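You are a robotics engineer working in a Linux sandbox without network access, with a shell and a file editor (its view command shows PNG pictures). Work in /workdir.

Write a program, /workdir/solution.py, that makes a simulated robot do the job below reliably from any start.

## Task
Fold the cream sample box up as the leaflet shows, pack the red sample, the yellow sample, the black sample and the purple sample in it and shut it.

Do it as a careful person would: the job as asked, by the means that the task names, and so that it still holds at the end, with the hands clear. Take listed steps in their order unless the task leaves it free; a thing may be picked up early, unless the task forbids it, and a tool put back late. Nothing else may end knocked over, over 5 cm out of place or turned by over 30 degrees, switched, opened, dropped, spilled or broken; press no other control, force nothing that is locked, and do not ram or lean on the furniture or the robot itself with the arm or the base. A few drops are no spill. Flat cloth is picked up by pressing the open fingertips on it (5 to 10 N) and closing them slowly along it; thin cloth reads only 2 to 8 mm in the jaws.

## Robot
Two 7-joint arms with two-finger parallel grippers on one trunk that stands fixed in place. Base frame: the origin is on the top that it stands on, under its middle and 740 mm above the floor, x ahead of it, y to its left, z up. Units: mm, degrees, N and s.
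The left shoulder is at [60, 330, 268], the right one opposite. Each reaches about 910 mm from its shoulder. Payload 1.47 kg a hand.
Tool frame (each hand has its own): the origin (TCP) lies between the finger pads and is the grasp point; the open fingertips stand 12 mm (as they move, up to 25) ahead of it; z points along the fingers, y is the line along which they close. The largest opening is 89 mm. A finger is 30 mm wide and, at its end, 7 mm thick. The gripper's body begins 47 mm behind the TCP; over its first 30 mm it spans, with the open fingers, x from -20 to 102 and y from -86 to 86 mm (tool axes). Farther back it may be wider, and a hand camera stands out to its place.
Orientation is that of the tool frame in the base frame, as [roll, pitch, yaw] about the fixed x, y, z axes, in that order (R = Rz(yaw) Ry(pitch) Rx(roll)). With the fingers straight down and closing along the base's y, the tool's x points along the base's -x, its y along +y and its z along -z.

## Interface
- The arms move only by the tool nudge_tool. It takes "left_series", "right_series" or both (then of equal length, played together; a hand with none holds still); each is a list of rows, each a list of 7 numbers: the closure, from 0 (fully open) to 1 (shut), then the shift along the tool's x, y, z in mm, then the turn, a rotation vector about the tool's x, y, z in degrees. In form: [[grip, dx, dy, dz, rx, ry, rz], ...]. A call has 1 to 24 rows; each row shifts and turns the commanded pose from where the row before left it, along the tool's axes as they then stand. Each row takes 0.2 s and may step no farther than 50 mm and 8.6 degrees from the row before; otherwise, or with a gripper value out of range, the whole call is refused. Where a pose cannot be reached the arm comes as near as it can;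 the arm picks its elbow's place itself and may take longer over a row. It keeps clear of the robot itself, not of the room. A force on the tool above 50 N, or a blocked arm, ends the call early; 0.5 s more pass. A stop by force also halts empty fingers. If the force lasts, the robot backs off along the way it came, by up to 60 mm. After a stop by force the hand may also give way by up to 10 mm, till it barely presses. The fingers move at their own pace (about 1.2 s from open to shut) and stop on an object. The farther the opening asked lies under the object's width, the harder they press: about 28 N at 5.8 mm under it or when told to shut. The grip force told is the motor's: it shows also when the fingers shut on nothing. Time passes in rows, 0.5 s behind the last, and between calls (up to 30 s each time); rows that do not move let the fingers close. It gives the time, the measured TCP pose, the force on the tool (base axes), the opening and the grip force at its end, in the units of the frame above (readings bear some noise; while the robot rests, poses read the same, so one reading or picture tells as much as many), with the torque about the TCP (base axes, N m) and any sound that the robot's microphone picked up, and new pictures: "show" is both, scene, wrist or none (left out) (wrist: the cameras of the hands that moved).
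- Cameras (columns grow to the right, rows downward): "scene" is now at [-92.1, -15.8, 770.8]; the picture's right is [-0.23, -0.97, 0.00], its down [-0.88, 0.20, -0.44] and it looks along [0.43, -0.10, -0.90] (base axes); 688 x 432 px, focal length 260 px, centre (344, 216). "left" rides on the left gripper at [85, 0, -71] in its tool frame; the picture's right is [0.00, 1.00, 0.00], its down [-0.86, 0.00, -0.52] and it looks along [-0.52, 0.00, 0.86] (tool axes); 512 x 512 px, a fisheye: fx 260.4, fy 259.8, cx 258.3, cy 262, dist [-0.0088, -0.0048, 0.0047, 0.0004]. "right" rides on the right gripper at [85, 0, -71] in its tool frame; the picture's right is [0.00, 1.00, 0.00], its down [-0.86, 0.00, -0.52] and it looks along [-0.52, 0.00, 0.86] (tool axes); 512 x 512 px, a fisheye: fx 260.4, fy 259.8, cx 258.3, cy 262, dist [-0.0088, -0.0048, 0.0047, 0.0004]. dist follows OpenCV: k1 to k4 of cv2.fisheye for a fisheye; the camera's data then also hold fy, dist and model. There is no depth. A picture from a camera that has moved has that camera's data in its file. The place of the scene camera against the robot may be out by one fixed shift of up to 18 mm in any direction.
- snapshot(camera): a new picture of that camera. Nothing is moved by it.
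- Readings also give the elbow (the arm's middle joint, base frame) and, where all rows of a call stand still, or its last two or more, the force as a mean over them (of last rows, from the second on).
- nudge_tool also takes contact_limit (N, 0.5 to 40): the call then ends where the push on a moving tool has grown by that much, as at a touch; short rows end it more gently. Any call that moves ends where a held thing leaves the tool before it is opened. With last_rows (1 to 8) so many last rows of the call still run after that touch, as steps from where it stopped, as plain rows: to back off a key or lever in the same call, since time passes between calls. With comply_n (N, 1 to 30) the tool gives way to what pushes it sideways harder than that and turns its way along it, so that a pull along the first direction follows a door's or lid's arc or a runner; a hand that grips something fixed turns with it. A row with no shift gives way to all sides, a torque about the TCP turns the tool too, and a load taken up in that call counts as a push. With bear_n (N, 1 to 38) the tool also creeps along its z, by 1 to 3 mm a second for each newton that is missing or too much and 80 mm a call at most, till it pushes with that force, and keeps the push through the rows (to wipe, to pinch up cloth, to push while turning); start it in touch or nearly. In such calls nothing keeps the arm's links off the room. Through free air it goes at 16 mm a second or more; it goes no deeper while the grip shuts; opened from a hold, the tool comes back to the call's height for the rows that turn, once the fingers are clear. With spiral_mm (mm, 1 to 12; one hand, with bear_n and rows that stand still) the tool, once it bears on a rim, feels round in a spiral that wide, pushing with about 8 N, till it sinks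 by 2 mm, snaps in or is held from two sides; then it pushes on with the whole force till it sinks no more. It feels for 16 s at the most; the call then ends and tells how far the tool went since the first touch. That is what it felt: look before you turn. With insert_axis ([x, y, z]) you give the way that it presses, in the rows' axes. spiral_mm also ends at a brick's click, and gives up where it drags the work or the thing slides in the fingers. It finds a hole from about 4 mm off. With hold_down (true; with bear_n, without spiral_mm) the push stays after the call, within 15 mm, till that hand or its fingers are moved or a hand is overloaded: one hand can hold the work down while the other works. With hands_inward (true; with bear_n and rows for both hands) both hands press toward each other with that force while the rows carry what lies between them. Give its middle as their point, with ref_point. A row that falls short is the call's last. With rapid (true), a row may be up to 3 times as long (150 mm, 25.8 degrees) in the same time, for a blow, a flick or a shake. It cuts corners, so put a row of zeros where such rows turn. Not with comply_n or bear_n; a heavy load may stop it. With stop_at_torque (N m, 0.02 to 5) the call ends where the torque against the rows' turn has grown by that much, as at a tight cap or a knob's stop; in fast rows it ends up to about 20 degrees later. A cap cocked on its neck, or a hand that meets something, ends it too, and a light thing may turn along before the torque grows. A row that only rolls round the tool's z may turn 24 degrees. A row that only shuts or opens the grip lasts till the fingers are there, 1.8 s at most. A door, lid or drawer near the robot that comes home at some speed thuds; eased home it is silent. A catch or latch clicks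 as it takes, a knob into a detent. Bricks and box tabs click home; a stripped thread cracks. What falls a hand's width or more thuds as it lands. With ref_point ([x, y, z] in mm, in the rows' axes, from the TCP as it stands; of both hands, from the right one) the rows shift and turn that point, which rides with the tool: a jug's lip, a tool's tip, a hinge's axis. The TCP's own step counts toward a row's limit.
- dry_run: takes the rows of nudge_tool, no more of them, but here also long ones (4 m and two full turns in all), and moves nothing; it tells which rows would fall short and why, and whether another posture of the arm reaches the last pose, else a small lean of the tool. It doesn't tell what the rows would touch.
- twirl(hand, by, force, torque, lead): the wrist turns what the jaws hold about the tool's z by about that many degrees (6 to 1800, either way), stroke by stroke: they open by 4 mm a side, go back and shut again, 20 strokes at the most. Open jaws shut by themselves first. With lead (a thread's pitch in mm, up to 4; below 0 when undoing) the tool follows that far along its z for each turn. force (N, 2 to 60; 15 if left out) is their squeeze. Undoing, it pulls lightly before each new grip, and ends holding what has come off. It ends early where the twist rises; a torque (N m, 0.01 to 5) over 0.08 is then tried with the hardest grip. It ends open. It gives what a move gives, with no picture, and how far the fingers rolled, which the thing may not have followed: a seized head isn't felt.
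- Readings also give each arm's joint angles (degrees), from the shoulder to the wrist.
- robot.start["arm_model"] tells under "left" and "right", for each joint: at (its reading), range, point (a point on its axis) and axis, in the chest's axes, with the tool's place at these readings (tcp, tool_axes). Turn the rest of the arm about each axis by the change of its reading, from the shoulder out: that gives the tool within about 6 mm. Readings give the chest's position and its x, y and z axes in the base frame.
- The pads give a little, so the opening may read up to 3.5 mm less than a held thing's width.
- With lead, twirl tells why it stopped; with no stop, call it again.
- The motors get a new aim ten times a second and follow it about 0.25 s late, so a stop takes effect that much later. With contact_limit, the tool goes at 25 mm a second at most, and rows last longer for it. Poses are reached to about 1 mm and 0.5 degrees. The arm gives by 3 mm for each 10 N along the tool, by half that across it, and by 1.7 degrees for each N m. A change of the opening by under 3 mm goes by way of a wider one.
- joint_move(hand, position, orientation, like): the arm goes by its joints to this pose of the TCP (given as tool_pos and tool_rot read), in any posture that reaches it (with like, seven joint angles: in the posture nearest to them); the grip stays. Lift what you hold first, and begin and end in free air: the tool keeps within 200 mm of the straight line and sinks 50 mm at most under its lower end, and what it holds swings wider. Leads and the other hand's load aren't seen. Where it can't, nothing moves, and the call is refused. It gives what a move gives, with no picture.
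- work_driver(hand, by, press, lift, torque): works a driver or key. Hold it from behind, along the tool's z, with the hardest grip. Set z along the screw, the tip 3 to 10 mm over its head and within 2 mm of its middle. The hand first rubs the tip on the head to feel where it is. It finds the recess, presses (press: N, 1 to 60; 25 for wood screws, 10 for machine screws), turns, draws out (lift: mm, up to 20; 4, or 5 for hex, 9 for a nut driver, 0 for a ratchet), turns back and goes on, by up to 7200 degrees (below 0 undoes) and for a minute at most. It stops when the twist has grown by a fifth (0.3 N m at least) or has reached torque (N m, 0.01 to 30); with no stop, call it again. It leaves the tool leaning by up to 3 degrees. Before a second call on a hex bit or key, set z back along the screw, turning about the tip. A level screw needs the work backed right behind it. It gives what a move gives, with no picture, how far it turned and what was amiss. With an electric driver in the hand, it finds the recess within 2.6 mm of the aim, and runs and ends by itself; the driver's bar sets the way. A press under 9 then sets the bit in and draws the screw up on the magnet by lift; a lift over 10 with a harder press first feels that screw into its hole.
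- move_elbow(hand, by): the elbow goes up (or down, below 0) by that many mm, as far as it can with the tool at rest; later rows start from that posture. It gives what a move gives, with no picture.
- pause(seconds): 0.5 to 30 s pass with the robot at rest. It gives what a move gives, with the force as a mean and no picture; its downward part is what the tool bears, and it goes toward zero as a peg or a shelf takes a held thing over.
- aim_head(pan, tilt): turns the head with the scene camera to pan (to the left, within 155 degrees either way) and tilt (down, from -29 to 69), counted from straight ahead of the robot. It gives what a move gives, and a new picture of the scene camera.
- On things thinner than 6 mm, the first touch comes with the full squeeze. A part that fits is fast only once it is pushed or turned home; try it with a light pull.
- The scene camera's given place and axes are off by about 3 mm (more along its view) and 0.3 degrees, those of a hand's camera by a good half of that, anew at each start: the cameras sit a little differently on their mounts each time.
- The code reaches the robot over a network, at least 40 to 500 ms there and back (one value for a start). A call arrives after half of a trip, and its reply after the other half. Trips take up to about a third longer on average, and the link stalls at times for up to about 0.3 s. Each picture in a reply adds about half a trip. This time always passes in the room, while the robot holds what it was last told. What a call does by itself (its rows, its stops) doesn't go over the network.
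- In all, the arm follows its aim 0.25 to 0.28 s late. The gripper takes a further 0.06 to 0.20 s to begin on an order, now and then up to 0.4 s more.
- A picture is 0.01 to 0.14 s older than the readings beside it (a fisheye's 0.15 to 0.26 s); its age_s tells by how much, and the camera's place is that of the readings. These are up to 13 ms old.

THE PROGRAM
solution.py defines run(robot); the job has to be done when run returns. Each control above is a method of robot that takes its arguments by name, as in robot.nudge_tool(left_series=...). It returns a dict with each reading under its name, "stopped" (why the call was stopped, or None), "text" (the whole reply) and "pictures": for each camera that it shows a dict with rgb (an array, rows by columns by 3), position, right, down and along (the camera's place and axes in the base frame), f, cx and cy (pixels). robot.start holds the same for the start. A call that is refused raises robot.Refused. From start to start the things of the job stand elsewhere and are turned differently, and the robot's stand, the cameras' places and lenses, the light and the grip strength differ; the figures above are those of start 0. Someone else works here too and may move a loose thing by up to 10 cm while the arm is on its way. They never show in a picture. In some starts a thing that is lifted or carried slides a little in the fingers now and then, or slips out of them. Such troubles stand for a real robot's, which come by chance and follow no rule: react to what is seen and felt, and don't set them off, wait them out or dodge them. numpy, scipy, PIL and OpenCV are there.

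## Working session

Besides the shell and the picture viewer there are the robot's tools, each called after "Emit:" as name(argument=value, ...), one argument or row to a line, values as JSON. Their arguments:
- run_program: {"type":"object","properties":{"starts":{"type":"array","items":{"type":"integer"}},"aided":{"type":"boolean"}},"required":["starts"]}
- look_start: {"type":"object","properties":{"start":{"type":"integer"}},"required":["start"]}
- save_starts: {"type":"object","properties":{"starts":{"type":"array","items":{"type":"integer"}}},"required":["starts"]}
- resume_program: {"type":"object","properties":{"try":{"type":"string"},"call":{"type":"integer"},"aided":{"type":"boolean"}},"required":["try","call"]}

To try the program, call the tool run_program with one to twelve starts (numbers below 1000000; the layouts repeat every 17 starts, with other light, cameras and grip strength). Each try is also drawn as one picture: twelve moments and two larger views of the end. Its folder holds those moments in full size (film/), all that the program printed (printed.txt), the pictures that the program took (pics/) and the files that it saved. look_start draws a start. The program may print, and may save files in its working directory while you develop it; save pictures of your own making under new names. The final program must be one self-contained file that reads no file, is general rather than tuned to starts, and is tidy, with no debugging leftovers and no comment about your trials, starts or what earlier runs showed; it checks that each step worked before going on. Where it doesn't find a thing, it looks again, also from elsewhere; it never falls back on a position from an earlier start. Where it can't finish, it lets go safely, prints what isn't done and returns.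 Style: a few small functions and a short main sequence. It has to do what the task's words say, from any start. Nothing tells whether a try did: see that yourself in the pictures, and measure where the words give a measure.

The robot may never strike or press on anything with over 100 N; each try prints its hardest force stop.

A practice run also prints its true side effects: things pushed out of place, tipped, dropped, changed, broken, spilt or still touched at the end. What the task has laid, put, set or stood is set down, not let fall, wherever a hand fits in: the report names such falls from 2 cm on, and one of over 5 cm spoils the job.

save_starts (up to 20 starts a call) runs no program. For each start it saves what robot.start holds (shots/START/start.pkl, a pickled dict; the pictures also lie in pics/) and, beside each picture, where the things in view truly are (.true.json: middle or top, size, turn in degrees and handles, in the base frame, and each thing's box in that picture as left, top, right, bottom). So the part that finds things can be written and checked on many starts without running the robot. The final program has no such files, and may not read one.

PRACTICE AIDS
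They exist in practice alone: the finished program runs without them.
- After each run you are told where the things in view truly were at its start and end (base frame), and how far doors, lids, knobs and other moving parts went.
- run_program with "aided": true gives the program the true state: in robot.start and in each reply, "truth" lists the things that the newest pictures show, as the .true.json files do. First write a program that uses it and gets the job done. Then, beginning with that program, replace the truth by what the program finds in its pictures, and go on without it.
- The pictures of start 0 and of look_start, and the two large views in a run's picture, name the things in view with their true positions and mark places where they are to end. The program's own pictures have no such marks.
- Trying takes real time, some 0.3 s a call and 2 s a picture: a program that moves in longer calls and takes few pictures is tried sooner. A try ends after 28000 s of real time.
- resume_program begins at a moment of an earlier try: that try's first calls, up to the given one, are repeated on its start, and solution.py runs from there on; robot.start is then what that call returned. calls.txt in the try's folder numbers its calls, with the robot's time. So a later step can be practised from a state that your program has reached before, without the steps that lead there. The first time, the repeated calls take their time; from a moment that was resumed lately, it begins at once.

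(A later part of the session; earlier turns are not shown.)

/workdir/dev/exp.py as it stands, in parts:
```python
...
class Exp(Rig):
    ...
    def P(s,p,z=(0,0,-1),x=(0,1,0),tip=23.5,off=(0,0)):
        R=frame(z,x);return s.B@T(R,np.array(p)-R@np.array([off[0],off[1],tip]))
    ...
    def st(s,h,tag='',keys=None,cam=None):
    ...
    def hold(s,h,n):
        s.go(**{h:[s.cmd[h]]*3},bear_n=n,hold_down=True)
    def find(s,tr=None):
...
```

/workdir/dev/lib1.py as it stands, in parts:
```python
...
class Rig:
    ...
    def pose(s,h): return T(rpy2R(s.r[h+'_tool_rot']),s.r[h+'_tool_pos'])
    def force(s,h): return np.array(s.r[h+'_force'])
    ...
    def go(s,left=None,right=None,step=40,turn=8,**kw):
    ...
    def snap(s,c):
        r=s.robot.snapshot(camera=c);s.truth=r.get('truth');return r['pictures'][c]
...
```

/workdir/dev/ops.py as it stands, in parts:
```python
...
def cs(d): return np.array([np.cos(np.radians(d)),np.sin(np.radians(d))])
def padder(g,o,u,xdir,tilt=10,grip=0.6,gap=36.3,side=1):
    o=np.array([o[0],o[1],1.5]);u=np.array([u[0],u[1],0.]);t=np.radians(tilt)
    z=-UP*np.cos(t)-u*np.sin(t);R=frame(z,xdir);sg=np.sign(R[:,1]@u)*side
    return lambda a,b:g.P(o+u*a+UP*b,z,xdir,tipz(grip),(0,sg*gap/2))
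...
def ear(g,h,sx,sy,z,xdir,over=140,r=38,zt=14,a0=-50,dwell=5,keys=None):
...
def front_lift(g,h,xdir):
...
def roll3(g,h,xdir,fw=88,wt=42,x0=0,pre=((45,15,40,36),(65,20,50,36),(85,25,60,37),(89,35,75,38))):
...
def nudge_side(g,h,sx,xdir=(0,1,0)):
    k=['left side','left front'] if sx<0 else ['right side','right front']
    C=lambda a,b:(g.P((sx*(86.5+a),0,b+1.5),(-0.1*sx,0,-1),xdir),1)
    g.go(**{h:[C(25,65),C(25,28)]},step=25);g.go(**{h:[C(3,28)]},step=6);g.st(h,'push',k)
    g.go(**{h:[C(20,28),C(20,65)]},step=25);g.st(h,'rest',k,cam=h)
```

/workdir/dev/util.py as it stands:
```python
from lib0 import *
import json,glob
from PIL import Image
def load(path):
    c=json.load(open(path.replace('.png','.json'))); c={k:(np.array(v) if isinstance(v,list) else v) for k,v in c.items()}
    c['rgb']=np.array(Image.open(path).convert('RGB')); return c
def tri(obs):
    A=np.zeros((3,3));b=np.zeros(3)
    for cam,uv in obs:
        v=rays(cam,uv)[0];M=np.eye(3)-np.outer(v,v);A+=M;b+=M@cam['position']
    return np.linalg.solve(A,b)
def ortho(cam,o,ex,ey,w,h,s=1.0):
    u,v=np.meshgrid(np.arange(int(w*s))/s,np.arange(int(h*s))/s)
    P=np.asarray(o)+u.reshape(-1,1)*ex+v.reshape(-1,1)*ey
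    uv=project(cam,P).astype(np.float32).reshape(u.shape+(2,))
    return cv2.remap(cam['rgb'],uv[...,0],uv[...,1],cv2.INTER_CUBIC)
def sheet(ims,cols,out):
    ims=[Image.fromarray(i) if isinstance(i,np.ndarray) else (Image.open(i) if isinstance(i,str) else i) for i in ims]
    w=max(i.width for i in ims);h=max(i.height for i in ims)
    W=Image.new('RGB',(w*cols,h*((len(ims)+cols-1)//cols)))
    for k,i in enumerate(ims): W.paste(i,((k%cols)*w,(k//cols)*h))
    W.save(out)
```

Emit:
resume_program(
  try="015_start7",
  call=11,
  aided=true,
)

```text
start 7: the program crashed; ended at 37 s after 8 calls; force stops 1, the hardest at 50 N; side effects: sample box is still touched; sample box left side is still touched; picture: runs/040_start7/film.png
truly, at the start (base frame, mm): cream sample box middle [163.0, 130.0, 2.0], turned -98.0 degrees; red sample middle [189.0, -238.0, 18.0], turned -11.0 degrees; cream sample box inside top [165.0, 130.0, 3.0], turned -98.0 degrees; yellow sample middle [264.0, -252.0, 18.0], turned -11.0 degrees; black sample middle [203.0, -163.0, 18.0], turned -11.0 degrees; purple sample middle [278.0, -177.0, 18.0], turned -11.0 degrees; blue work t-shirt middle [592.0, -533.0, 48.0], its own corners (two of the hem, then the upper outer ends) [[498.0, -541.0, 8.0], [602.0, -513.0, 6.0], [512.0, -662.0, 16.0], [523.0, -473.0, 5.0]], the middle of its top edge [703.0, -565.0, 8.0], 12% lying open; cream sample box lid flap middle [413.0, 94.0, 2.0], turned to 0.0 degrees (shut 90.0, open 0.0); cream sample box right lid wing middle [324.0, 8.0, 2.0], turned to 0.0 degrees (shut 90.0, open 0.0); cream sample box lid middle [335.0, 106.0, 2.0], turned to -0.0 degrees (shut 90.0, open 0.0); white laundry tub middle [600.0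, -555.0, 45.0], turned -90.0 degrees; cream sample box left lid wing middle [351.0, 203.0, 2.0], turned to 0.0 degrees (shut 90.0, open 0.0); cream sample box right back ear middle [236.0, 10.0, 2.0], turned to 0.0 degrees (shut 90.0, open 0.0); cream sample box back wall middle [252.0, 118.0, 2.0], turned to -0.0 degrees (shut 90.0, open 0.0); cream sample box left back ear middle [266.0, 225.0, 2.0], turned to 0.0 degrees (shut 90.0, open 0.0); folded blue work t-shirt middle [189.0, -564.0, 29.0], turned -89.0 degrees
truly, at the end (base frame, mm): cream sample box middle [299.0, 64.0, 2.0], turned -94.0 degrees; red sample middle [189.0, -238.0, 18.0], turned -11.0 degrees; cream sample box inside top [301.0, 64.0, 4.0], turned -94.0 degrees; yellow sample middle [264.0, -252.0, 18.0], turned -11.0 degrees; black sample middle [203.0, -163.0, 18.0], turned -11.0 degrees; purple sample middle [278.0, -177.0, 18.0], turned -11.0 degrees; cream sample box left side middle [305.0, 158.0, 25.0], turned to 69.8 degrees (shut 90.0, open 0.0); cream sample box right side middle [292.0, -45.0, 2.0], turned to 1.4 degrees (shut 90.0, open 0.0); cream sample box left front ear middle [214.0, 164.0, 25.0], turned to -0.0 degrees (shut 90.0, open 0.0); cream sample box left back ear middle [394.0, 152.0, 25.0], turned to 0.5 degrees (shut 90.0, open 0.0); cream sample box right back ear middle [380.0, -50.0, 2.0], turned to 0.3 degrees (shut 90.0, open 0.0); cream sample box right front ear middle [200.0, -39.0, 2.0], turned to 0.1 degrees (shut 90.0, open 0.0); cream sample box front wall middle [210.0, 70.0, 2.0], turned to 0.1 degrees (shut 90.0, open 0.0); cream sample box back wall middle [388.0, 58.0, 2.0], turned to 0.1 degrees (shut 90.0, open 0.0); cream sample box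 wall top middle [184.0, 72.0, 2.0], turned to 0.0 degrees (shut 90.0, open 0.0); cream sample box inner wall middle [159.0, 73.0, 3.0], turned to -0.0 degrees (shut 90.0, open 0.0)
truly, parts that move: cream sample box lid flap turns from 90 (shut) to 0 (open) degrees: 0 at the start, 0 to 0 on the way, 0 at the end; cream sample box right lid wing turns from 90 (shut) to 0 (open) degrees: 0 at the start, 0 to 0.2 on the way, 0.2 at the end; cream sample box lid turns from 90 (shut) to 0 (open) degrees: -0 at the start, -0 to -0 on the way, 0 at the end; cream sample box left lid wing turns from 90 (shut) to 0 (open) degrees: 0 at the start, 0 to 0.1 on the way, 0.1 at the end; cream sample box right back ear turns from 90 (shut) to 0 (open) degrees: 0 at the start, 0 to 0.3 on the way, 0.3 at the end; cream sample box back wall turns from 90 (shut) to 0 (open) degrees: -0 at the start, -0 to 0.2 on the way, 0.1 at the end; cream sample box left back ear turns from 90 (shut) to 0 (open) degrees: 0 at the start, 0 to 0.5 on the way, 0.5 at the end; cream sample box left side turns from 90 (shut) to 0 (open) degrees: 0 at the start, 0 to 69.8 on the way, 69.8 at the end
down l [-120.4    1.3    4. ] e [0. 0. 0.] F [ 1.1 -0.8  1.2] lfe=-0.0 ls=0.5 
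lifted l [-96.2  -2.   37.5] e [-3.2 -1.9  0.3] F [-11.   -3.8   7.4] lfe=-0.0 ls=50.3 
Traceback (most recent call last):
  File "solution.py", line 282, in run
    side(g,'left',-1)
    ~~~~^^^^^^^^^^^^^
  File "solution.py", line 267, in side
    g.go(**{h:[Q(1.5,30)]+[A(a) for a in(100,112,125,138)]},step=8);g.st(h,'138',k)
    ~~~~^^^^^^^^^^^^^^^^^^^^^^^^^^^^^^^^^^^^^^^^^^^^^^^^^^^^^^^^^^^
  File "solution.py", line 74, in go
    if s.r['stopped'] and 'passed its limit' in s.r['stopped']: raise RuntimeError(s.r['stopped'])
                                                                ^^^^^^^^^^^^^^^^^^^^^^^^^^^^^^^^^^
RuntimeError: stopped in row 5 (left hand): the force on the tool passed its limit at 50 N (the readings are from after the stop); the commanded pose is now the measured one
```

```bash
cd /workdir/dev; cat >> ops.py <<'E'
def raise_flap(g,h,o,u,L,xdir,k,over=135,tilt=7,m=12):
    Q=padder(g,o,u,xdir,tilt,0.6,36.3)
    g.go(**{h:[(Q(L+6,40),0.6),Q(L+6,5)]})
    path=[Q(L+6,1.5),Q(L+6,-1.3),Q(L,-1.3)]+[Q(*((L-np.interp(d,[0,20,60],[4,6,4]))*cs(d)+[0,-1.3])) for d in np.arange(0,61,6)]
    g.go(**{h:path},step=6);g.st(h,'pass1',k)
    g.go(**{h:[Q(L*0.85,L*0.8),Q(L+8,L*0.6),Q(L+8,2)]},step=20);g.st(h,'back',k)
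    E=lambda a:Q(*(L*cs(a)+1.5*cs(a-90)-m*cs(90-tilt)))
    A=lambda a:Q(*((L-m)*cs(a)+1.5*cs(a-90)))
    g.go(**{h:[E(a) for a in(21,31,41,51,61,72,83)]+[A(a) for a in np.arange(96,over+1,13)]},step=10);g.st(h,'pass2',k)
    return Q,A
def side(g,h,sx,xdir=(0,1,0),n=18):
    k=['left side','left front'] if sx<0 else ['right side','right front']
    Q,A=raise_flap(g,h,(86.5*sx,0),(sx,0),45,xdir,k,over=123)
    C=lambda a,b:(g.P((sx*(86.5+a),0,b+1.5),(-0.1*sx,0,-1),xdir),1)
    g.go(**{h:[A(100),A(75),Q(24,30),Q(26,50),C(35,52),(None,1),C(33,30)]},step=15);g.st(h,'off',k)
    g.go(**{h:[C(*(36*cs(a)+o*cs(a-90))) for a,o in((70,9),(90,7),(110,6),(130,4),(145,2.5),(160,2))]},step=10);g.st(h,'160',k)
    g.go(**{h:[C(-35,8),C(-35,4)]},step=3);g.st(h,'press',k)
    g.r=g.robot.pause(seconds=4);g.st(h,'max',k,cam=h)
    g.go(**{h:[C(*(36*cs(a)+o*cs(a-90))) for a,o in((150,4),(120,8),(85,9))]+[C(15,70)]},step=20);g.st(h,'rest',k,cam=h)
E
./mk
```

```text
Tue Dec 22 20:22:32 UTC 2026
```

Emit:
resume_program(
  try="015_start7",
  call=11,
  aided=true,
)

```text
start 7: the program crashed; ended at 119 s after 52 calls; force stops 1, the hardest at 50 N; side effects: sample box is still touched; sample box left front ear is still touched; picture: runs/041_start7/film.png
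truly, at the start (base frame, mm): cream sample box middle [163.0, 130.0, 2.0], turned -98.0 degrees; red sample middle [189.0, -238.0, 18.0], turned -11.0 degrees; cream sample box inside top [165.0, 130.0, 3.0], turned -98.0 degrees; yellow sample middle [264.0, -252.0, 18.0], turned -11.0 degrees; black sample middle [203.0, -163.0, 18.0], turned -11.0 degrees; purple sample middle [278.0, -177.0, 18.0], turned -11.0 degrees; blue work t-shirt middle [592.0, -533.0, 48.0], its own corners (two of the hem, then the upper outer ends) [[498.0, -541.0, 8.0], [602.0, -513.0, 6.0], [512.0, -662.0, 16.0], [523.0, -473.0, 5.0]], the middle of its top edge [703.0, -565.0, 8.0], 12% lying open; cream sample box lid flap middle [413.0, 94.0, 2.0], turned to 0.0 degrees (shut 90.0, open 0.0); cream sample box right lid wing middle [324.0, 8.0, 2.0], turned to 0.0 degrees (shut 90.0, open 0.0); cream sample box lid middle [335.0, 106.0, 2.0], turned to -0.0 degrees (shut 90.0, open 0.0); white laundry tub middle [600.0, -555.0, 45.0], turned -90.0 degrees; cream sample box left lid wing middle [351.0, 203.0, 2.0], turned to 0.0 degrees (shut 90.0, open 0.0); cream sample box right back ear middle [236.0, 10.0, 2.0], turned to 0.0 degrees (shut 90.0, open 0.0); cream sample box back wall middle [252.0, 118.0, 2.0], turned to -0.0 degrees (shut 90.0, open 0.0); cream sample box left back ear middle [266.0, 225.0, 2.0], turned to 0.0 degrees (shut 90.0, open 0.0); folded blue work t-shirt middle [189.0, -564.0, 29.0], turned -89.0 degrees
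truly, at the end (base frame, mm): cream sample box middle [300.0, 71.0, 2.0], turned -94.0 degrees; red sample middle [189.0, -238.0, 18.0], turned -11.0 degrees; cream sample box inside top [302.0, 71.0, 3.0], turned -94.0 degrees; yellow sample middle [264.0, -252.0, 18.0], turned -11.0 degrees; black sample middle [203.0, -163.0, 18.0], turned -11.0 degrees; purple sample middle [278.0, -177.0, 18.0], turned -11.0 degrees; cream sample box left front ear middle [223.0, 181.0, 25.0], turned to -42.1 degrees (shut 90.0, open 0.0); cream sample box right side middle [293.0, -38.0, 2.0], turned to 0.1 degrees (shut 90.0, open 0.0); cream sample box left side middle [306.0, 157.0, 24.0], turned to 92.2 degrees (shut 90.0, open 0.0); cream sample box right back ear middle [381.0, -44.0, 2.0], turned to 0.3 degrees (shut 90.0, open 0.0); cream sample box back wall middle [389.0, 65.0, 2.0], turned to 0.0 degrees (shut 90.0, open 0.0); cream sample box right front ear middle [201.0, -31.0, 2.0], turned to 0.0 degrees (shut 90.0, open 0.0); cream sample box front wall middle [211.0, 77.0, 2.0], turned to 0.2 degrees (shut 90.0, open 0.0); cream sample box wall top middle [185.0, 79.0, 2.0], turned to -0.0 degrees (shut 90.0, open 0.0); cream sample box inner wall middle [160.0, 81.0, 2.0], turned to -0.0 degrees (shut 90.0, open 0.0); cream sample box left back ear middle [389.0, 169.0, 25.0], turned to -44.0 degrees (shut 90.0, open 0.0)
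truly, parts that move: cream sample box lid flap turns from 90 (shut) to 0 (open) degrees: 0 at the start, 0 to 0 on the way, 0 at the end; cream sample box right lid wing turns from 90 (shut) to 0 (open) degrees: 0 at the start, 0 to 0.2 on the way, 0.2 at the end; cream sample box lid turns from 90 (shut) to 0 (open) degrees: -0 at the start, -0 to -0 on the way, 0 at the end; cream sample box left lid wing turns from 90 (shut) to 0 (open) degrees: 0 at the start, 0 to 0.1 on the way, 0.1 at the end; cream sample box right back ear turns from 90 (shut) to 0 (open) degrees: 0 at the start, 0 to 0.3 on the way, 0.3 at the end; cream sample box back wall turns from 90 (shut) to 0 (open) degrees: -0 at the start, -0 to 0.2 on the way, 0 at the end; cream sample box left back ear turns from 90 (shut) to 0 (open) degrees: 0 at the start, -78.9 to 0.5 on the way, -44 at the end; cream sample box right side turns from 90 (shut) to 0 (open) degrees: 0.3 at the start, -0 to 0.3 on the way, 0.1 at the end
1 r [88.7  0.  38.1] e [0. 0. 0.] F [ 1.  -0.1  0.1] rfe=-0.0 rs=-0.0 
back r [122.6   0.2   6.3] e [0. 0. 0.] F [0.6 0.1 0. ] rfe=-0.0 rs=-0.0 
pass2 r [51.4 -1.  32.4] e [0. 0. 0.] F [-0.8  0.6  0. ] rfe=-0.0 rs=-0.0 
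off r [119.3   0.8  32.3] e [0. 0. 0.] F [-0.1  0.2  0.3] rfe=-0.0 rs=0.0 
160 r [53.9 -0.6 14.5] e [0. 0. 0.] F [-0.5  0.2 -0.4] rfe=-0.0 rs=0.0 
press r [50.9  0.8  5.6] e [0. 0. 0.] F [-0.1  0.9 -1.1] rfe=-0.0 rs=0.0 
max r [50.9  0.8  5.8] e [0.  0.  0.2] F [-0.3 -0.4 -0.7] rfe=-0.0 rs=0.0 
rest r [102.1  -0.5  71.9] e [0. 0. 0.] F [ 1.2 -0.4  0. ] rfe=-0.0 rs=0.0 
ear30 r [  81.8 -104.8   14.8] e [0. 0. 0.] F [ 0.2  0.1 -0.8] b=([300.0, 69.0, 2.0], -94.0, 0) rfe=-0.0 rs=0.0 
earmax r [ 57.  -35.3  13.6] e [ 0.  -0.2 -1.4] F [-0.3 -1.   0.1] b=([300.0, 69.0, 2.0], -94.0, 0) rfe=-0.0 rs=0.0 
earrest r [ 62.4 -97.5  68.7] e [0. 0. 0.] F [-0.5 -0.2  0.2] b=([300.0, 69.0, 2.0], -94.0, 0) rfe=-0.0 rs=0.0 
push r [89.5  0.4 29.8] e [0. 0. 0.] F [-0.8 -0.9 -0.5] rfe=-0.0 rs=0.0 
rest r [107.7  -0.   66.2] e [0. 0. 0.] F [-0.1 -0.7 -0.3] rfe=-0.0 rs=0.0 
ear30 l [-127.7  -72.9   63.4] e [0. 0. 0.] F [-0.2  0.6  0.3] b=([300.0, 71.0, 2.0], -94.0, 0) lfe=-44.0 ls=87.2 
earmax l [-127.7  -72.9   63.4] e [-0.   0.1  0. ] F [ 0.4  0.3 -0.8] b=([300.0, 71.0, 2.0], -94.0, 0) lfe=-44.0 ls=87.2 
Traceback (most recent call last):
  File "solution.py", line 309, in run
    ear(g,'left',-1,-1,(0.2,0,-1),(0,1,0),over=155,dwell=4,keys=['box','left side','left front'])
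    ~~~^^^^^^^^^^^^^^^^^^^^^^^^^^^^^^^^^^^^^^^^^^^^^^^^^^^^^^^^^^^^^^^^^^^^^^^^^^^^^^^^^^^^^^^^^^
  File "solution.py", line 201, in ear
    g.go(**{h:[g.P(A(a),z,xdir) for a in np.linspace(over,60,5)[1:]]+[g.P(A(60)+[0,0,55],z,xdir)]},step=25);g.st(h,'earrest',keys,cam=h)
    ~~~~^^^^^^^^^^^^^^^^^^^^^^^^^^^^^^^^^^^^^^^^^^^^^^^^^^^^^^^^^^^^^^^^^^^^^^^^^^^^^^^^^^^^^^^^^^^^^^^^^^^
  File "solution.py", line 74, in go
    if s.r['stopped'] and 'passed its limit' in s.r['stopped']: raise RuntimeError(s.r['stopped'])
                                                                ^^^^^^^^^^^^^^^^^^^^^^^^^^^^^^^^^^
RuntimeError: stopped in row 3 (left hand): the force on the tool passed its limit at 50 N (the readings are from after the stop); the commanded pose is now the measured one
```

```bash
cd /workdir/runs/041_start7; head -12 printed.txt; sed -n 1,60p log.txt | cut -c1-200 | grep -v "joints allow"; ls pics; cd ../../dev; python3 -c "
from util import *
f=sorted(glob.glob('../runs/041_start7/pics/*_left.png'))
sheet(f[:3],3,'/tmp/a.png')"
```

```text
pass1 l [-93.1  -0.3  40.5] e [-3.7 -0.2  2.2] F [-8.8 -4.3  7.4] lfe=-0.0 ls=56.2 
back l [-121.7    1.4    6.9] e [0. 0. 0.] F [ 0.5 -0.2  0.8] lfe=-0.0 ls=20.5 
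pass2 l [-53.3  -0.6  32.3] e [-0.9 -0.7 -0.7] F [-4.   0.   0.4] lfe=-0.0 ls=121.7 
off l [-119.9    0.1   32.9] e [-0.4  0.1  1.4] F [-3.2 -1.2  5.8] lfe=-0.0 ls=60.0 
160 l [-59.2  -0.5  21.9] e [-5.5 -0.4  6.2] F [-20.3  -3.4  22.5] lfe=-29.9 ls=148.7 
press l [-55.1  -0.3  14.4] e [-3.5 -0.2  8.9] F [-16.7  -7.7  31.1] lfe=-78.9 ls=161.8 
max l [-54.9   0.2  14.5] e [-3.2  0.3  9. ] F [-14.3  -6.2  25.9] lfe=-78.9 ls=161.7 
rest l [-101.4    0.    71.5] e [0. 0. 0.] F [-0.2  0.3  0.1] lfe=-44.0 ls=92.2 
pass1 r [88.7  0.  38.1] e [0. 0. 0.] F [ 1.  -0.1  0.1] rfe=-0.0 rs=-0.0 
back r [122.6   0.2   6.3] e [0. 0. 0.] F [0.6 0.1 0. ] rfe=-0.0 rs=-0.0 
pass2 r [51.4 -1.  32.4] e [0. 0. 0.] F [-0.8  0.6  0. ] rfe=-0.0 rs=-0.0 
off r [119.3   0.8  32.3] e [0. 0. 0.] F [-0.1  0.2  0.3] rfe=-0.0 rs=0.0 
#1 snapshot {'camera': 'scene'} t=None STOP=None
#2 nudge_tool {'right_series': 4} t=26.8 STOP=None
    l [306.8, 225.8, 122.4] [163.3, 0.0, -3.9] F[0.0, 0.7, 0.5] g0.0 q[12.0, -34.6, 0.2, 167.7, 23.0, 46.8, -7.5]
    r [292.3, 0.4, 27.5] [-168.5, 0.0, -3.7] F[-0.7, 0.2, 1.7] g0.0 q[48.4, 8.3, 7.1, 150.2, 23.1, 12.6, 36.8]
#3 nudge_tool {'right_series': 3, 'bear_n': 20, 'hold_down': True} t=28.2 STOP=None
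    l [306.8, 225.8, 122.4] [163.3, 0.0, -3.9] F[0.4, 0.2, -0.2] g0.0 q[12.0, -34.5, 0.2, 167.7, 23.1, 46.8, -7.6]
    r [293.7, 2.3, 26.6] [-168.6, -0.2, -3.8] F[-4.2, -5.6, 18.8] g0.0 q[49.0, 8.8, 6.5, 149.8, 22.2, 12.5, 37.7]
#4 nudge_tool {'left_series': 3} t=29.6 STOP=None
    l [303.7, 191.0, 32.2] [173.0, 0.3, -3.6] F[0.8, 0.2, 0.0] g36.0 q[17.1, -10.7, 13.4, 168.5, 25.5, 21.0, 3.0]
    r [293.8, 2.5, 26.6] [-168.6, -0.2, -3.7] F[-4.3, -5.7, 18.9] g0.0 q[49.0, 8.8, 6.5, 149.8, 22.2, 12.4, 37.7]
#5 nudge_tool {'left_series': 14} t=33.2 STOP=None
    l [302.6, 164.6, 63.9] [173.8, 0.1, -3.6] F[-3.7, 9.1, 7.4] g38.9 q[17.4, -17.0, 17.2, 165.9, 21.8, 29.0, 11.5]
    r [293.9, 1.5, 26.6] [-168.7, -0.2, -3.9] F[-3.8, -7.7, 20.1] g0.0 q[49.0, 8.8, 6.4, 149.8, 22.1, 12.5, 37.9]
#6 nudge_tool {'left_series': 4} t=34.8 STOP=None
    l [306.0, 193.4, 30.2] [173.0, -0.2, -3.9] F[-0.2, -0.5, 0.8] g36.2 q[17.5, -10.1, 12.6, 168.6, 25.7, 19.8, 1.9]
    r [294.1, 1.7, 26.7] [-168.6, -0.2, -3.8] F[-2.3, -6.2, 19.2] g0.0 q[49.0, 8.8, 6.4, 149.8, 22.1, 12.5, 37.8]
#7 nudge_tool {'left_series': 11} t=37.8 STOP=None
    l [299.6, 125.2, 55.6] [173.3, -0.2, -3.4] F[0.3, 4.0, 0.4] g36.6 q[20.1, -11.1, 21.1, 162.9, 22.3, 24.9, 17.5]
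    r [294.1, 1.9, 26.7] [-168.6, -0.2, -3.8] F[-2.6, -5.5, 18.3] g0.0 q[49.0, 8.8, 6.4, 149.8, 22.1, 12.5, 37.8]
#8 nudge_tool {'left_series': 10} t=40.6 STOP=None
    l [304.7, 191.2, 56.3] [174.3, 0.0, -3.4] F[-1.0, 3.3, 5.8] g0.1 q[15.6, -17.3, 14.3, 168.0, 20.4, 27.8, 8.0]
    r [294.3, 2.3, 26.8] [-168.6, -0.2, -3.8] F[-2.0, -6.4, 18.8] g0.0 q[49.0, 8.9, 6.5, 149.8, 22.2, 12.4, 37.8]
#9 nudge_tool {'left_series': 11} t=43.6 STOP=None
    l [300.2, 130.3, 45.3] [175.0, 0.2, -3.2] F[-2.1, 20.5, 22.5] g0.1 q[18.5, -8.7, 22.1, 162.8, 18.7, 23.5, 20.3]
    r [294.8, 1.6, 26.8] [-168.6, -0.2, -3.8] F[-1.6, -6.8, 19.7] g0.0 q[49.0, 8.8, 6.4, 149.8, 22.1, 12.5, 37.8]
#10 nudge_tool {'left_series': 5} t=45.4 STOP=None
    l [300.1, 126.4, 37.8] [174.7, 0.2, -3.2] F[-6.6, 17.2, 31.1] g0.1 q[18.7, -6.3, 22.4, 162.6, 18.9, 21.3, 20.3]
    r [294.8, 1.5, 26.8] [-168.6, -0.2, -3.9] F[-2.1, -6.2, 19.4] g0.0 q[49.0, 8.8, 6.3, 149.8, 22.1, 12.5, 37.8]
#11 pause {'seconds': 4} t=50.2 STOP=None
    l [300.6, 126.1, 37.9] [174.7, 0.2, -3.2] F[-5.3, 14.7, 25.9] g0.1 q[18.7, -6.3, 22.4, 162.5, 18.9, 21.2, 20.3]
    r [295.0, 1.4, 26.8] [-168.7, -0.3, -3.9] F[-1.9, -7.3, 20.2] g0.0 q[49.0, 8.8, 6.3, 149.8, 22.0, 12.5, 37.9]
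#12 snapshot {'camera': 'left'} t=None STOP=None
#13 nudge_tool {'left_series': 7} t=52.8 STOP=None
    l [303.3, 172.8, 94.9] [174.2, -0.2, -3.5] F[0.3, 0.2, 0.1] g0.1 q[16.5, -24.8, 15.8, 165.1, 19.3, 37.5, 12.3]
    r [295.1, 1.7, 26.9] [-168.6, -0.3, -3.9] F[-1.8, -6.4, 19.1] g0.0 q[49.0, 8.8, 6.3, 149.8, 22.0, 12.4, 37.9]
#14 snapshot {'camera': 'left'} t=None STOP=None
#15 nudge_tool {'left_series': 1, 'right_series': 1} t=54.4 STOP=None
    l [302.7, 165.2, 102.4] [168.9, 0.0, -3.8] F[0.1, 0.5, -0.3] g0.1 q[19.1, -26.3, 11.5, 165.5, 24.9, 38.0, 6.5]
    r [290.2, -1.7, 55.0] [-168.8, -0.1, -3.8] F[0.5, -0.5, 0.2] g0.0 q[49.7, 2.5, 5.0, 150.9, 18.3, 17.8, 41.4]
#16 nudge_tool {'left_series': 3, 'right_series': 3} t=55.8 STOP=None
    l [300.2, 130.9, 28.1] [168.4, 0.0, -3.8] F[-0.8, 0.4, 4.1] g0.1 q[26.5, -4.6, 14.1, 164.1, 38.4, 16.8, 0.4]
    r [289.0, -53.9, 72.7] [-168.7, 0.3, -3.9] F[0.1, 0.0, -0.7] g0.0 q[46.8, -7.9, 2.5, 158.1, 19.8, 22.1, 35.4]
#17 nudge_tool {'left_series': 3, 'bear_n': 20, 'hold_down': True} t=57.1 STOP=None
    l [300.8, 130.9, 26.6] [168.4, -0.2, -3.7] F[-5.0, 4.0, 19.3] g0.1 q[26.8, -4.1, 14.1, 164.1, 39.0, 16.2, -0.1]
    r [289.2, -53.4, 72.7] [-168.8, 0.3, -3.9] F[-0.8, -0.5, 0.3] g0.0 q[46.8, -7.8, 2.6, 158.0, 19.7, 22.1, 35.5]
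017_scene.json
017_scene.png
031_left.json
031_left.png
033_left.json
033_left.png
049_right.json
049_right.png
051_right.json
051_right.png
056_right.json
056_right.png
060_right.json
060_right.png
063_right.json
063_right.png
068_right.json
068_right.png
076_left.json
076_left.png
080_left.json
080_left.png
```

View /tmp/a.png

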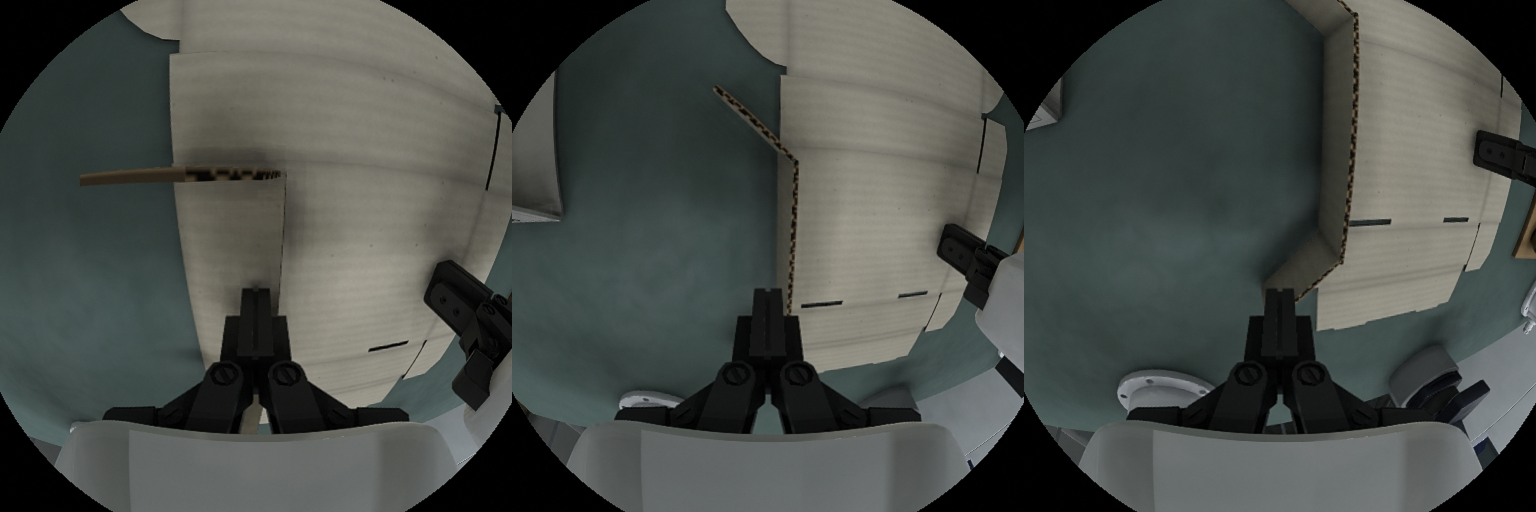

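```bash
cd /workdir/dev
cat >> ops.py <<'E'
def closed_flap(g,h,o,u,L,xdir,k,over=160,tilt=7,m=12,dwell=5,deep=3):
    Q=padder(g,o,u,xdir,tilt,1,-13)
    g.go(**{h:[(Q(L+6,40),1),Q(L+6,5)]})
    path=[Q(L+6,1.5),Q(L+6,-1.3),Q(L,-1.3)]+[Q(*((L-np.interp(d,[0,20,60],[4,6,4]))*cs(d)+[0,-1.3])) for d in np.arange(0,61,6)]
    g.go(**{h:path},step=6);g.st(h,'pass1',k)
    g.go(**{h:[Q(L*0.85,L*0.8),Q(L+8,L*0.6),Q(L+8,2)]},step=20);g.st(h,'back',k)
    E=lambda a:Q(*(L*cs(a)+1.5*cs(a-90)-m*cs(90-tilt)))
    A=lambda a,o=1.5:Q(*((L-m)*cs(a)+o*cs(a-90)))
    g.go(**{h:[E(a) for a in(21,31,41,51,61,72,83)]+[A(a) for a in np.arange(96,140,13)]},step=10);g.st(h,'pass2',k)
    g.go(**{h:[A(a) for a in np.linspace(135,over,4)[1:]]+[A(over,1.5-deep)]},step=5);g.st(h,'over',k)
    g.r=g.robot.pause(seconds=dwell);g.st(h,'max',k)
    g.go(**{h:[A(a,3) for a in(150,130,110,90,75)]+[Q(12,L+20)]},step=20);g.st(h,'rest',k,cam=h)
E
cat > t1.py <<'E'
def run(robot):
    g=Exp(robot);g.snap('left');g.find(g.truth);P=g.P
    g.go(left=[P((-92,0,80),(0.2,0,-1))],right=[P((65,0,40),(-0.2,0,-1))])
    g.go(left=[(P((-58,0,80),(0.2,0,-1)),1),P((-58,0,4),(0.2,0,-1))],right=[P((120,0,60),(-0.2,0,-1))]);g.hold('left',20)
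    g.snap('right');print(g.find(g.truth)[:2,3])
    closed_flap(g,'right',(86.5,0),(1,0),45,(0,1,0),['box','right side','right front'])
    print(g.find(g.truth)[:2,3])
    ear(g,'right',1,-1,(-0.2,0,-1),(0,1,0),over=155,dwell=4,a0=-65,keys=['box','right side','right front'])
    nudge_side(g,'right',1)
    g.go(left=[P((-58,0,70),(0.2,0,-1))],right=[P((58,10,70),(-0.2,0,-1))])
    g.go(left=[P((-140,-60,70),(0.2,0,-1))],right=[P((58,10,6),(-0.2,0,-1))],step=25);g.hold('right',15)
    ear(g,'left',-1,-1,(0.2,0,-1),(0,1,0),over=155,dwell=4,a0=-65,keys=['box','left side','left front'])
    nudge_side(g,'left',-1)
E
./mk
```

```text
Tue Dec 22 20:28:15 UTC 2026
```

Emit:
resume_program(
  try="041_start7",
  call=25,
  aided=true,
)

```text
start 7: the program ran to its end; ended at 127 s after 42 calls; force stops 0; side effects: sample box is still touched; picture: runs/042_start7/film.png
truly, at the start (base frame, mm): cream sample box middle [163.0, 130.0, 2.0], turned -98.0 degrees; red sample middle [189.0, -238.0, 18.0], turned -11.0 degrees; cream sample box inside top [165.0, 130.0, 3.0], turned -98.0 degrees; yellow sample middle [264.0, -252.0, 18.0], turned -11.0 degrees; black sample middle [203.0, -163.0, 18.0], turned -11.0 degrees; purple sample middle [278.0, -177.0, 18.0], turned -11.0 degrees; blue work t-shirt middle [592.0, -533.0, 48.0], its own corners (two of the hem, then the upper outer ends) [[498.0, -541.0, 8.0], [602.0, -513.0, 6.0], [512.0, -662.0, 16.0], [523.0, -473.0, 5.0]], the middle of its top edge [703.0, -565.0, 8.0], 12% lying open; cream sample box lid flap middle [413.0, 94.0, 2.0], turned to 0.0 degrees (shut 90.0, open 0.0); cream sample box right lid wing middle [324.0, 8.0, 2.0], turned to 0.0 degrees (shut 90.0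, open 0.0); cream sample box lid middle [335.0, 106.0, 2.0], turned to -0.0 degrees (shut 90.0, open 0.0); white laundry tub middle [600.0, -555.0, 45.0], turned -90.0 degrees; cream sample box left lid wing middle [351.0, 203.0, 2.0], turned to 0.0 degrees (shut 90.0, open 0.0); cream sample box right back ear middle [236.0, 10.0, 2.0], turned to 0.0 degrees (shut 90.0, open 0.0); cream sample box back wall middle [252.0, 118.0, 2.0], turned to -0.0 degrees (shut 90.0, open 0.0); cream sample box left back ear middle [266.0, 225.0, 2.0], turned to 0.0 degrees (shut 90.0, open 0.0); folded blue work t-shirt middle [189.0, -564.0, 29.0], turned -89.0 degrees
truly, at the end (base frame, mm): cream sample box middle [301.0, 64.0, 2.0], turned -93.0 degrees; red sample middle [189.0, -238.0, 18.0], turned -11.0 degrees; cream sample box inside top [303.0, 64.0, 3.0], turned -93.0 degrees; yellow sample middle [264.0, -252.0, 18.0], turned -11.0 degrees; black sample middle [203.0, -163.0, 18.0], turned -11.0 degrees; purple sample middle [278.0, -177.0, 18.0], turned -11.0 degrees; cream sample box right side middle [295.0, -45.0, 2.0], turned to 0.4 degrees (shut 90.0, open 0.0); cream sample box left side middle [306.0, 150.0, 24.0], turned to 92.0 degrees (shut 90.0, open 0.0); cream sample box right back ear middle [383.0, -49.0, 2.0], turned to 0.4 degrees (shut 90.0, open 0.0); cream sample box back wall middle [390.0, 59.0, 2.0], turned to 0.1 degrees (shut 90.0, open 0.0); cream sample box left back ear middle [389.0, 163.0, 25.0], turned to -44.0 degrees (shut 90.0, open 0.0); cream sample box left front ear middle [241.0, 125.0, 23.0], turned to 89.7 degrees (shut 90.0, open 0.0); cream sample box front wall middle [212.0, 69.0, 2.0], turned to 0.2 degrees (shut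 90.0, open 0.0); cream sample box right front ear middle [203.0, -39.0, 2.0], turned to 0.0 degrees (shut 90.0, open 0.0); cream sample box wall top middle [186.0, 71.0, 2.0], turned to -0.0 degrees (shut 90.0, open 0.0); cream sample box inner wall middle [161.0, 72.0, 2.0], turned to -0.0 degrees (shut 90.0, open 0.0)
truly, parts that move: cream sample box lid flap turns from 90 (shut) to 0 (open) degrees: 0 at the start, 0 to 0 on the way, 0 at the end; cream sample box right lid wing turns from 90 (shut) to 0 (open) degrees: 0 at the start, 0 to 0.2 on the way, 0.1 at the end; cream sample box lid turns from 90 (shut) to 0 (open) degrees: -0 at the start, -0 to -0 on the way, 0 at the end; cream sample box left lid wing turns from 90 (shut) to 0 (open) degrees: 0 at the start, 0 to 0.1 on the way, 0.1 at the end; cream sample box right back ear turns from 90 (shut) to 0 (open) degrees: 0 at the start, 0 to 0.4 on the way, 0.4 at the end; cream sample box back wall turns from 90 (shut) to 0 (open) degrees: -0 at the start, -0 to 0.2 on the way, 0.1 at the end; cream sample box left back ear turns from 90 (shut) to 0 (open) degrees: 0 at the start, -78.9 to 0.5 on the way, -44 at the end; cream sample box right side turns from 90 (shut) to 0 (open) degrees: 0.3 at the start, -0 to 0.4 on the way, 0.4 at the end
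[298.6  69.8]
pass1 r [114.   -0.3  35.4] e [0. 0. 0.] F [-0.2  0.2 -0.1] b=([299.0, 70.0, 2.0], -94.0, 0) rfe=0.0 rs=-0.0 
back r [145.3   0.4   2.9] e [0. 0. 0.] F [-0.3  0.2 -1.2] b=([299.0, 69.0, 2.0], -94.0, 0) rfe=0.0 rs=-0.0 
pass2 r [70.1 -0.5 26.2] e [0. 0. 0.] F [-0.5  0.9  0.2] b=([299.0, 69.0, 2.0], -94.0, 0) rfe=0.0 rs=-0.0 
over r [62.5 -0.1 11.4] e [0. 0. 0.] F [-0.5 -0.2 -0.8] b=([299.0, 69.0, 2.0], -94.0, 0) rfe=0.0 rs=-0.0 
max r [62.8 -0.2 11.5] e [ 0.3 -0.1  0.1] F [ 0.3  0.3 -0.1] b=([299.0, 69.0, 2.0], -94.0, 0) rfe=0.0 rs=0.0 
rest r [105.8  -0.2  66.5] e [0. 0. 0.] F [-0.5 -0.2  0.8] b=([300.0, 69.0, 2.0], -94.0, 0) rfe=0.0 rs=0.0 
[299.6  69. ]
ear30 r [  81.2 -104.8   14.3] e [0. 0. 0.] F [-0.3  0.8  0.1] b=([300.0, 69.0, 2.0], -94.0, 0) rfe=0.0 rs=0.0 
earmax r [ 57.7 -35.2  14.7] e [ 0.  -0.5 -0.2] F [-0.2  0.1 -0.1] b=([300.0, 69.0, 2.0], -94.0, 0) rfe=0.0 rs=0.0 
earrest r [ 62.5 -98.   68.2] e [0. 0. 0.] F [ 0.5 -1.   0.3] b=([300.0, 69.0, 2.0], -94.0, 0) rfe=0.0 rs=0.0 
push r [89.3 -0.9 29.5] e [0. 0. 0.] F [0.3 0.3 0. ] rfe=0.0 rs=0.0 
rest r [107.4   0.5  66.8] e [0. 0. 0.] F [0.5 0.6 0. ] rfe=0.0 rs=0.0 
ear30 l [ -81.3 -105.3   13.7] e [0. 0. 0.] F [-0.5 -0.5  0.3] b=([301.0, 72.0, 2.0], -94.0, 0) lfe=29.7 ls=91.1 
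earmax l [-57.  -34.4  14.4] e [ 0.2 -0.1  0.1] F [0.4 0.7 0.3] b=([301.0, 72.0, 2.0], -94.0, 0) lfe=154.2 ls=82.5 
earrest l [-63.2 -98.2  68.6] e [0. 0. 0.] F [-1.1 -0.1  0.1] b=([301.0, 72.0, 2.0], -94.0, 0) lfe=89.7 ls=82.4 
push l [-93.3  -0.1  29.5] e [-3.5 -0.1  0. ] F [-10.5  -2.4   2.1] lfe=89.7 ls=92.0 
rest l [-106.6    0.1   67.4] e [0. 0. 0.] F [0.9 0.6 0.3] lfe=89.7 ls=92.0
```

```bash
cd /workdir/dev
cat >> ops.py <<'E'
def seek(g,h,Q,L,u):
    g.go(**{h:[(Q(L+9,40),0.6),Q(L+9,5)]})
    ub=g.B[:3,:3]@np.r_[u,0]
    for d in(4,8,12):
        g.go(**{h:[Q(L+9,1),Q(L+9,-1.3),Q(L-d,-1.3)] if d==4 else [Q(L-d,-1.3)]},step=5)
        f=g.force(h)@ub;sh=(g.pose(h)-Q(L,-1.3))[:3,3]@ub
        print('seek',d,round(f,1),round(sh,1),g.force(h)[2],g.pose(h)[2,3]-Q(L,-1.3)[2,3])
        if f>5:break
    g.B=g.B.copy();g.B[:3,3]+=ub*sh
def fold_flap(g,h,o,u,L,xdir,k,over=160,tilt=7,m=12,dwell=5,deep=3):
    Q=padder(g,o,u,xdir,tilt,0.6,36.3)
    seek(g,h,Q,L,u)
    path=[Q(*((L-np.interp(d,[0,20,60],[4,6,4]))*cs(d)+[0,-1.3])) for d in np.arange(0,61,6)]
    g.go(**{h:path},step=6);g.st(h,'pass1',k)
    C=padder(g,o,u,xdir,tilt,1,-13)
    g.go(**{h:[Q(L*0.85,L*0.8),Q(L+8,L*0.8),(C(L+12,L*0.8),1),C(L+12,L*0.6),C(L+8,2)]},step=15);g.st(h,'back',k)
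    E=lambda a:C(*(L*cs(a)+1.5*cs(a-90)-m*cs(90-tilt)))
    A=lambda a,o=1.5:C(*((L-m)*cs(a)+o*cs(a-90)))
    g.go(**{h:[E(a) for a in(21,31,41,51,61,72,83)]+[A(a) for a in np.arange(96,140,13)]},step=10);g.st(h,'pass2',k)
    g.go(**{h:[A(a) for a in np.linspace(135,over,4)[1:]]+[A(over,1.5-deep)]},step=5);g.st(h,'over',k)
    g.r=g.robot.pause(seconds=dwell);g.st(h,'max',k)
    g.go(**{h:[A(a,3) for a in(150,130,110,90,75)]+[C(12,L+20)]},step=20);g.st(h,'rest',k,cam=h)
E
cat > t1.py <<'E'
def run(robot):
    g=Exp(robot);g.snap('left');g.find(g.truth);P=g.P
    g.go(left=[P((-92,10,80),(0.1,0,-1))],right=[P((58,10,40),(-0.2,0,-1))])
    g.go(left=[(P((-55,10,80),(0.15,0,-1)),1),P((-55,10,4),(0.15,0,-1))],right=[P((120,0,60),(-0.2,0,-1))]);g.hold('left',25)
    g.snap('right');print(g.find(g.truth)[:2,3])
    fold_flap(g,'right',(86.5,0),(1,0),45,(0,1,0),['box','right side','right front'])
    print(g.find(g.truth)[:2,3])
    ear(g,'right',1,-1,(-0.2,0,-1),(0,1,0),over=155,dwell=4,a0=-65,keys=['box','right side','right front'])
    nudge_side(g,'right',1)
E
sed -i 's/g.go(\*\*{h:\[C(3,28)\]},step=6)/g.go(**{h:[C(6,28)]},step=6)/' ops.py
./mk; tail -1 ../runs/042_start7/calls.txt
```

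```text
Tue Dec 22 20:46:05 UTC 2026
67 127.1 s snapshot
```

Emit:
resume_program(
  try="042_start7",
  call=67,
  aided=true,
)

```text
start 7: the program ran to its end; ended at 176 s after 27 calls; force stops 0; side effects: sample box is still touched; picture: runs/043_start7/film.png
truly, at the start (base frame, mm): cream sample box middle [163.0, 130.0, 2.0], turned -98.0 degrees; red sample middle [189.0, -238.0, 18.0], turned -11.0 degrees; cream sample box inside top [165.0, 130.0, 3.0], turned -98.0 degrees; yellow sample middle [264.0, -252.0, 18.0], turned -11.0 degrees; black sample middle [203.0, -163.0, 18.0], turned -11.0 degrees; purple sample middle [278.0, -177.0, 18.0], turned -11.0 degrees; blue work t-shirt middle [592.0, -533.0, 48.0], its own corners (two of the hem, then the upper outer ends) [[498.0, -541.0, 8.0], [602.0, -513.0, 6.0], [512.0, -662.0, 16.0], [523.0, -473.0, 5.0]], the middle of its top edge [703.0, -565.0, 8.0], 12% lying open; cream sample box lid flap middle [413.0, 94.0, 2.0], turned to 0.0 degrees (shut 90.0, open 0.0); cream sample box right lid wing middle [324.0, 8.0, 2.0], turned to 0.0 degrees (shut 90.0, open 0.0); cream sample box lid middle [335.0, 106.0, 2.0], turned to -0.0 degrees (shut 90.0, open 0.0); white laundry tub middle [600.0, -555.0, 45.0], turned -90.0 degrees; cream sample box left lid wing middle [351.0, 203.0, 2.0], turned to 0.0 degrees (shut 90.0, open 0.0); cream sample box right back ear middle [236.0, 10.0, 2.0], turned to 0.0 degrees (shut 90.0, open 0.0); cream sample box back wall middle [252.0, 118.0, 2.0], turned to -0.0 degrees (shut 90.0, open 0.0); cream sample box left back ear middle [266.0, 225.0, 2.0], turned to 0.0 degrees (shut 90.0, open 0.0); folded blue work t-shirt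 middle [189.0, -564.0, 29.0], turned -89.0 degrees
truly, at the end (base frame, mm): cream sample box middle [301.0, 62.0, 2.0], turned -94.0 degrees; red sample middle [189.0, -238.0, 18.0], turned -11.0 degrees; cream sample box inside top [303.0, 62.0, 3.0], turned -94.0 degrees; yellow sample middle [264.0, -252.0, 18.0], turned -11.0 degrees; black sample middle [203.0, -163.0, 18.0], turned -11.0 degrees; purple sample middle [278.0, -177.0, 18.0], turned -11.0 degrees; cream sample box left side middle [307.0, 148.0, 24.0], turned to 92.0 degrees (shut 90.0, open 0.0); cream sample box right side middle [296.0, -23.0, 24.0], turned to 92.0 degrees (shut 90.0, open 0.0); cream sample box left front ear middle [242.0, 123.0, 23.0], turned to 89.7 degrees (shut 90.0, open 0.0); cream sample box left back ear middle [389.0, 160.0, 24.0], turned to -43.9 degrees (shut 90.0, open 0.0); cream sample box back wall middle [390.0, 56.0, 2.0], turned to 0.2 degrees (shut 90.0, open 0.0); cream sample box right front ear middle [235.0, 9.0, 23.0], turned to 91.0 degrees (shut 90.0, open 0.0); cream sample box right back ear middle [378.0, -44.0, 24.0], turned to -37.5 degrees (shut 90.0, open 0.0); cream sample box front wall middle [212.0, 68.0, 2.0], turned to 0.0 degrees (shut 90.0, open 0.0); cream sample box wall top middle [186.0, 70.0, 2.0], turned to -0.0 degrees (shut 90.0, open 0.0); cream sample box inner wall middle [161.0, 71.0, 2.0], turned to -0.0 degrees (shut 90.0, open 0.0)
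truly, parts that move: cream sample box lid flap turns from 90 (shut) to 0 (open) degrees: 0 at the start, 0 to 0 on the way, 0 at the end; cream sample box right lid wing turns from 90 (shut) to 0 (open) degrees: 0 at the start, 0 to 0.1 on the way, 0.1 at the end; cream sample box lid turns from 90 (shut) to 0 (open) degrees: -0 at the start, -0 to -0 on the way, -0 at the end; cream sample box left lid wing turns from 90 (shut) to 0 (open) degrees: 0 at the start, 0 to 0.1 on the way, 0.1 at the end; cream sample box right back ear turns from 90 (shut) to 0 (open) degrees: 0 at the start, -70.5 to 0.4 on the way, -37.5 at the end; cream sample box back wall turns from 90 (shut) to 0 (open) degrees: -0 at the start, -0 to 0.2 on the way, 0.2 at the end; cream sample box left back ear turns from 90 (shut) to 0 (open) degrees: 0 at the start, -44.1 to 0 on the way, -43.9 at the end; cream sample box right side turns from 90 (shut) to 0 (open) degrees: 0.3 at the start, -0 to 158.3 on the way, 92 at the end
[300.8  62.6]
seek 4 5.5 -0.9 5.4 0.5044063531418814
pass1 r [93.8 -1.  39.3] e [ 4.4 -0.9  1. ] F [ 9.3 -3.2  6.8] b=([301.0, 63.0, 1.0], -94.0, 0) rfe=0.0 rs=53.3 
back r [145.8   0.    3.5] e [0. 0. 0.] F [-0.4  0.9  0.3] b=([301.0, 63.0, 2.0], -93.0, 0) rfe=0.0 rs=23.9 
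pass2 r [72.7 -0.  25.4] e [ 1.8 -0.  -0.6] F [4.5 1.4 1.4] b=([301.0, 62.0, 2.0], -94.0, 0) rfe=-0.1 rs=132.2 
over r [66.3  0.1 18.5] e [4.5 0.1 7. ] F [16.7 -5.3 21.8] b=([301.0, 63.0, 1.0], -94.0, 0) rfe=-25.6 rs=146.9 
max r [63.4  0.6 13.6] e [1.8 0.5 2.1] F [ 7.5 -2.1  8.9] b=([301.0, 63.0, 1.0], -94.0, 0) rfe=-70.6 rs=158.3 
rest r [106.   -0.1  67.3] e [0. 0. 0.] F [ 0.3  0.4 -0.2] b=([301.0, 62.0, 2.0], -94.0, 0) rfe=-37.8 rs=91.8 
[300.8  62.4]
ear30 r [  82.  -104.1   13.9] e [0. 0. 0.] F [0.8 0.  0.7] b=([301.0, 62.0, 2.0], -94.0, 0) rfe=25.8 rs=92.0 
earmax r [ 56.4 -35.4  13.9] e [ 0.2 -0.5  0.2] F [-0.7  1.1  0.1] b=([301.0, 62.0, 2.0], -94.0, 0) rfe=156.0 rs=81.4 
earrest r [ 63.1 -98.5  69.7] e [0. 0. 0.] F [ 0.2 -0.4  0.2] b=([301.0, 62.0, 2.0], -94.0, 0) rfe=91.0 rs=81.4 
push r [99.2 -0.1 29.2] e [ 6.5  0.  -0.3] F [17.2  2.   7.9] rfe=91.0 rs=92.0 
rest r [106.3  -0.4  66.6] e [0. 0. 0.] F [ 0.1 -0.3  0.8] rfe=91.0 rs=92.0
```

```bash
cd /workdir/dev; cat > t1.py <<'E'
def run(robot):
    g=Exp(robot);g.snap('right');g.find(g.truth);P=g.P;h='right';xdir=(-1,0,0)
    g.go(left=[P((-55,10,60),(0.15,0,-1))],right=[P((110,-20,90),(-0.1,0,-1))])
    g.go(right=[P((90,-120,90),(0,0.12,-1),(-1,1,0)),P((0,-150,70),(0,0.12,-1),(-1,0,0))])
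    g.go(left=[P((0,42,60),(0.05,-0.3,-1))]);g.go(left=[P((0,42,5),(0.05,-0.3,-1))],step=20);g.hold('left',28)
    g.snap('right');print(g.find(g.truth)[:2,3])
    front_lift(g,h,xdir)
    def S(t,cam=None,h='right'): g.st(h,t,['front','side','wall top','inner'],cam=cam);print('   gap',g.r['right_finger_gap'],g.r['right_finger_force'])
    W=lambda y,z,x=0:g.P((x,y,z),(0,0,-1),xdir)
    print(g.find(g.truth)[:2,3])
    roll3(g,h,xdir)
    g.go(**{h:[W(-64,25)]},step=2);S('down1')
    g.go(**{h:[W(-64,20)]},step=2);S('down2')
    g.go(**{h:[W(-64,15)]},step=2);S('down3')
    g.go(**{h:[(None,1)]});S('hard')
    g.go(**{h:[W(-64,10)]},step=2);S('down4',h)
    g.go(**{h:[(None,0.6)]});g.go(**{h:[W(-64,70)]},step=20);S('free',h)
E
./mk; tail -1 ../runs/043_start7/calls.txt
```

```text
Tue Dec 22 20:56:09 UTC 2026
94 175.7 s snapshot
```

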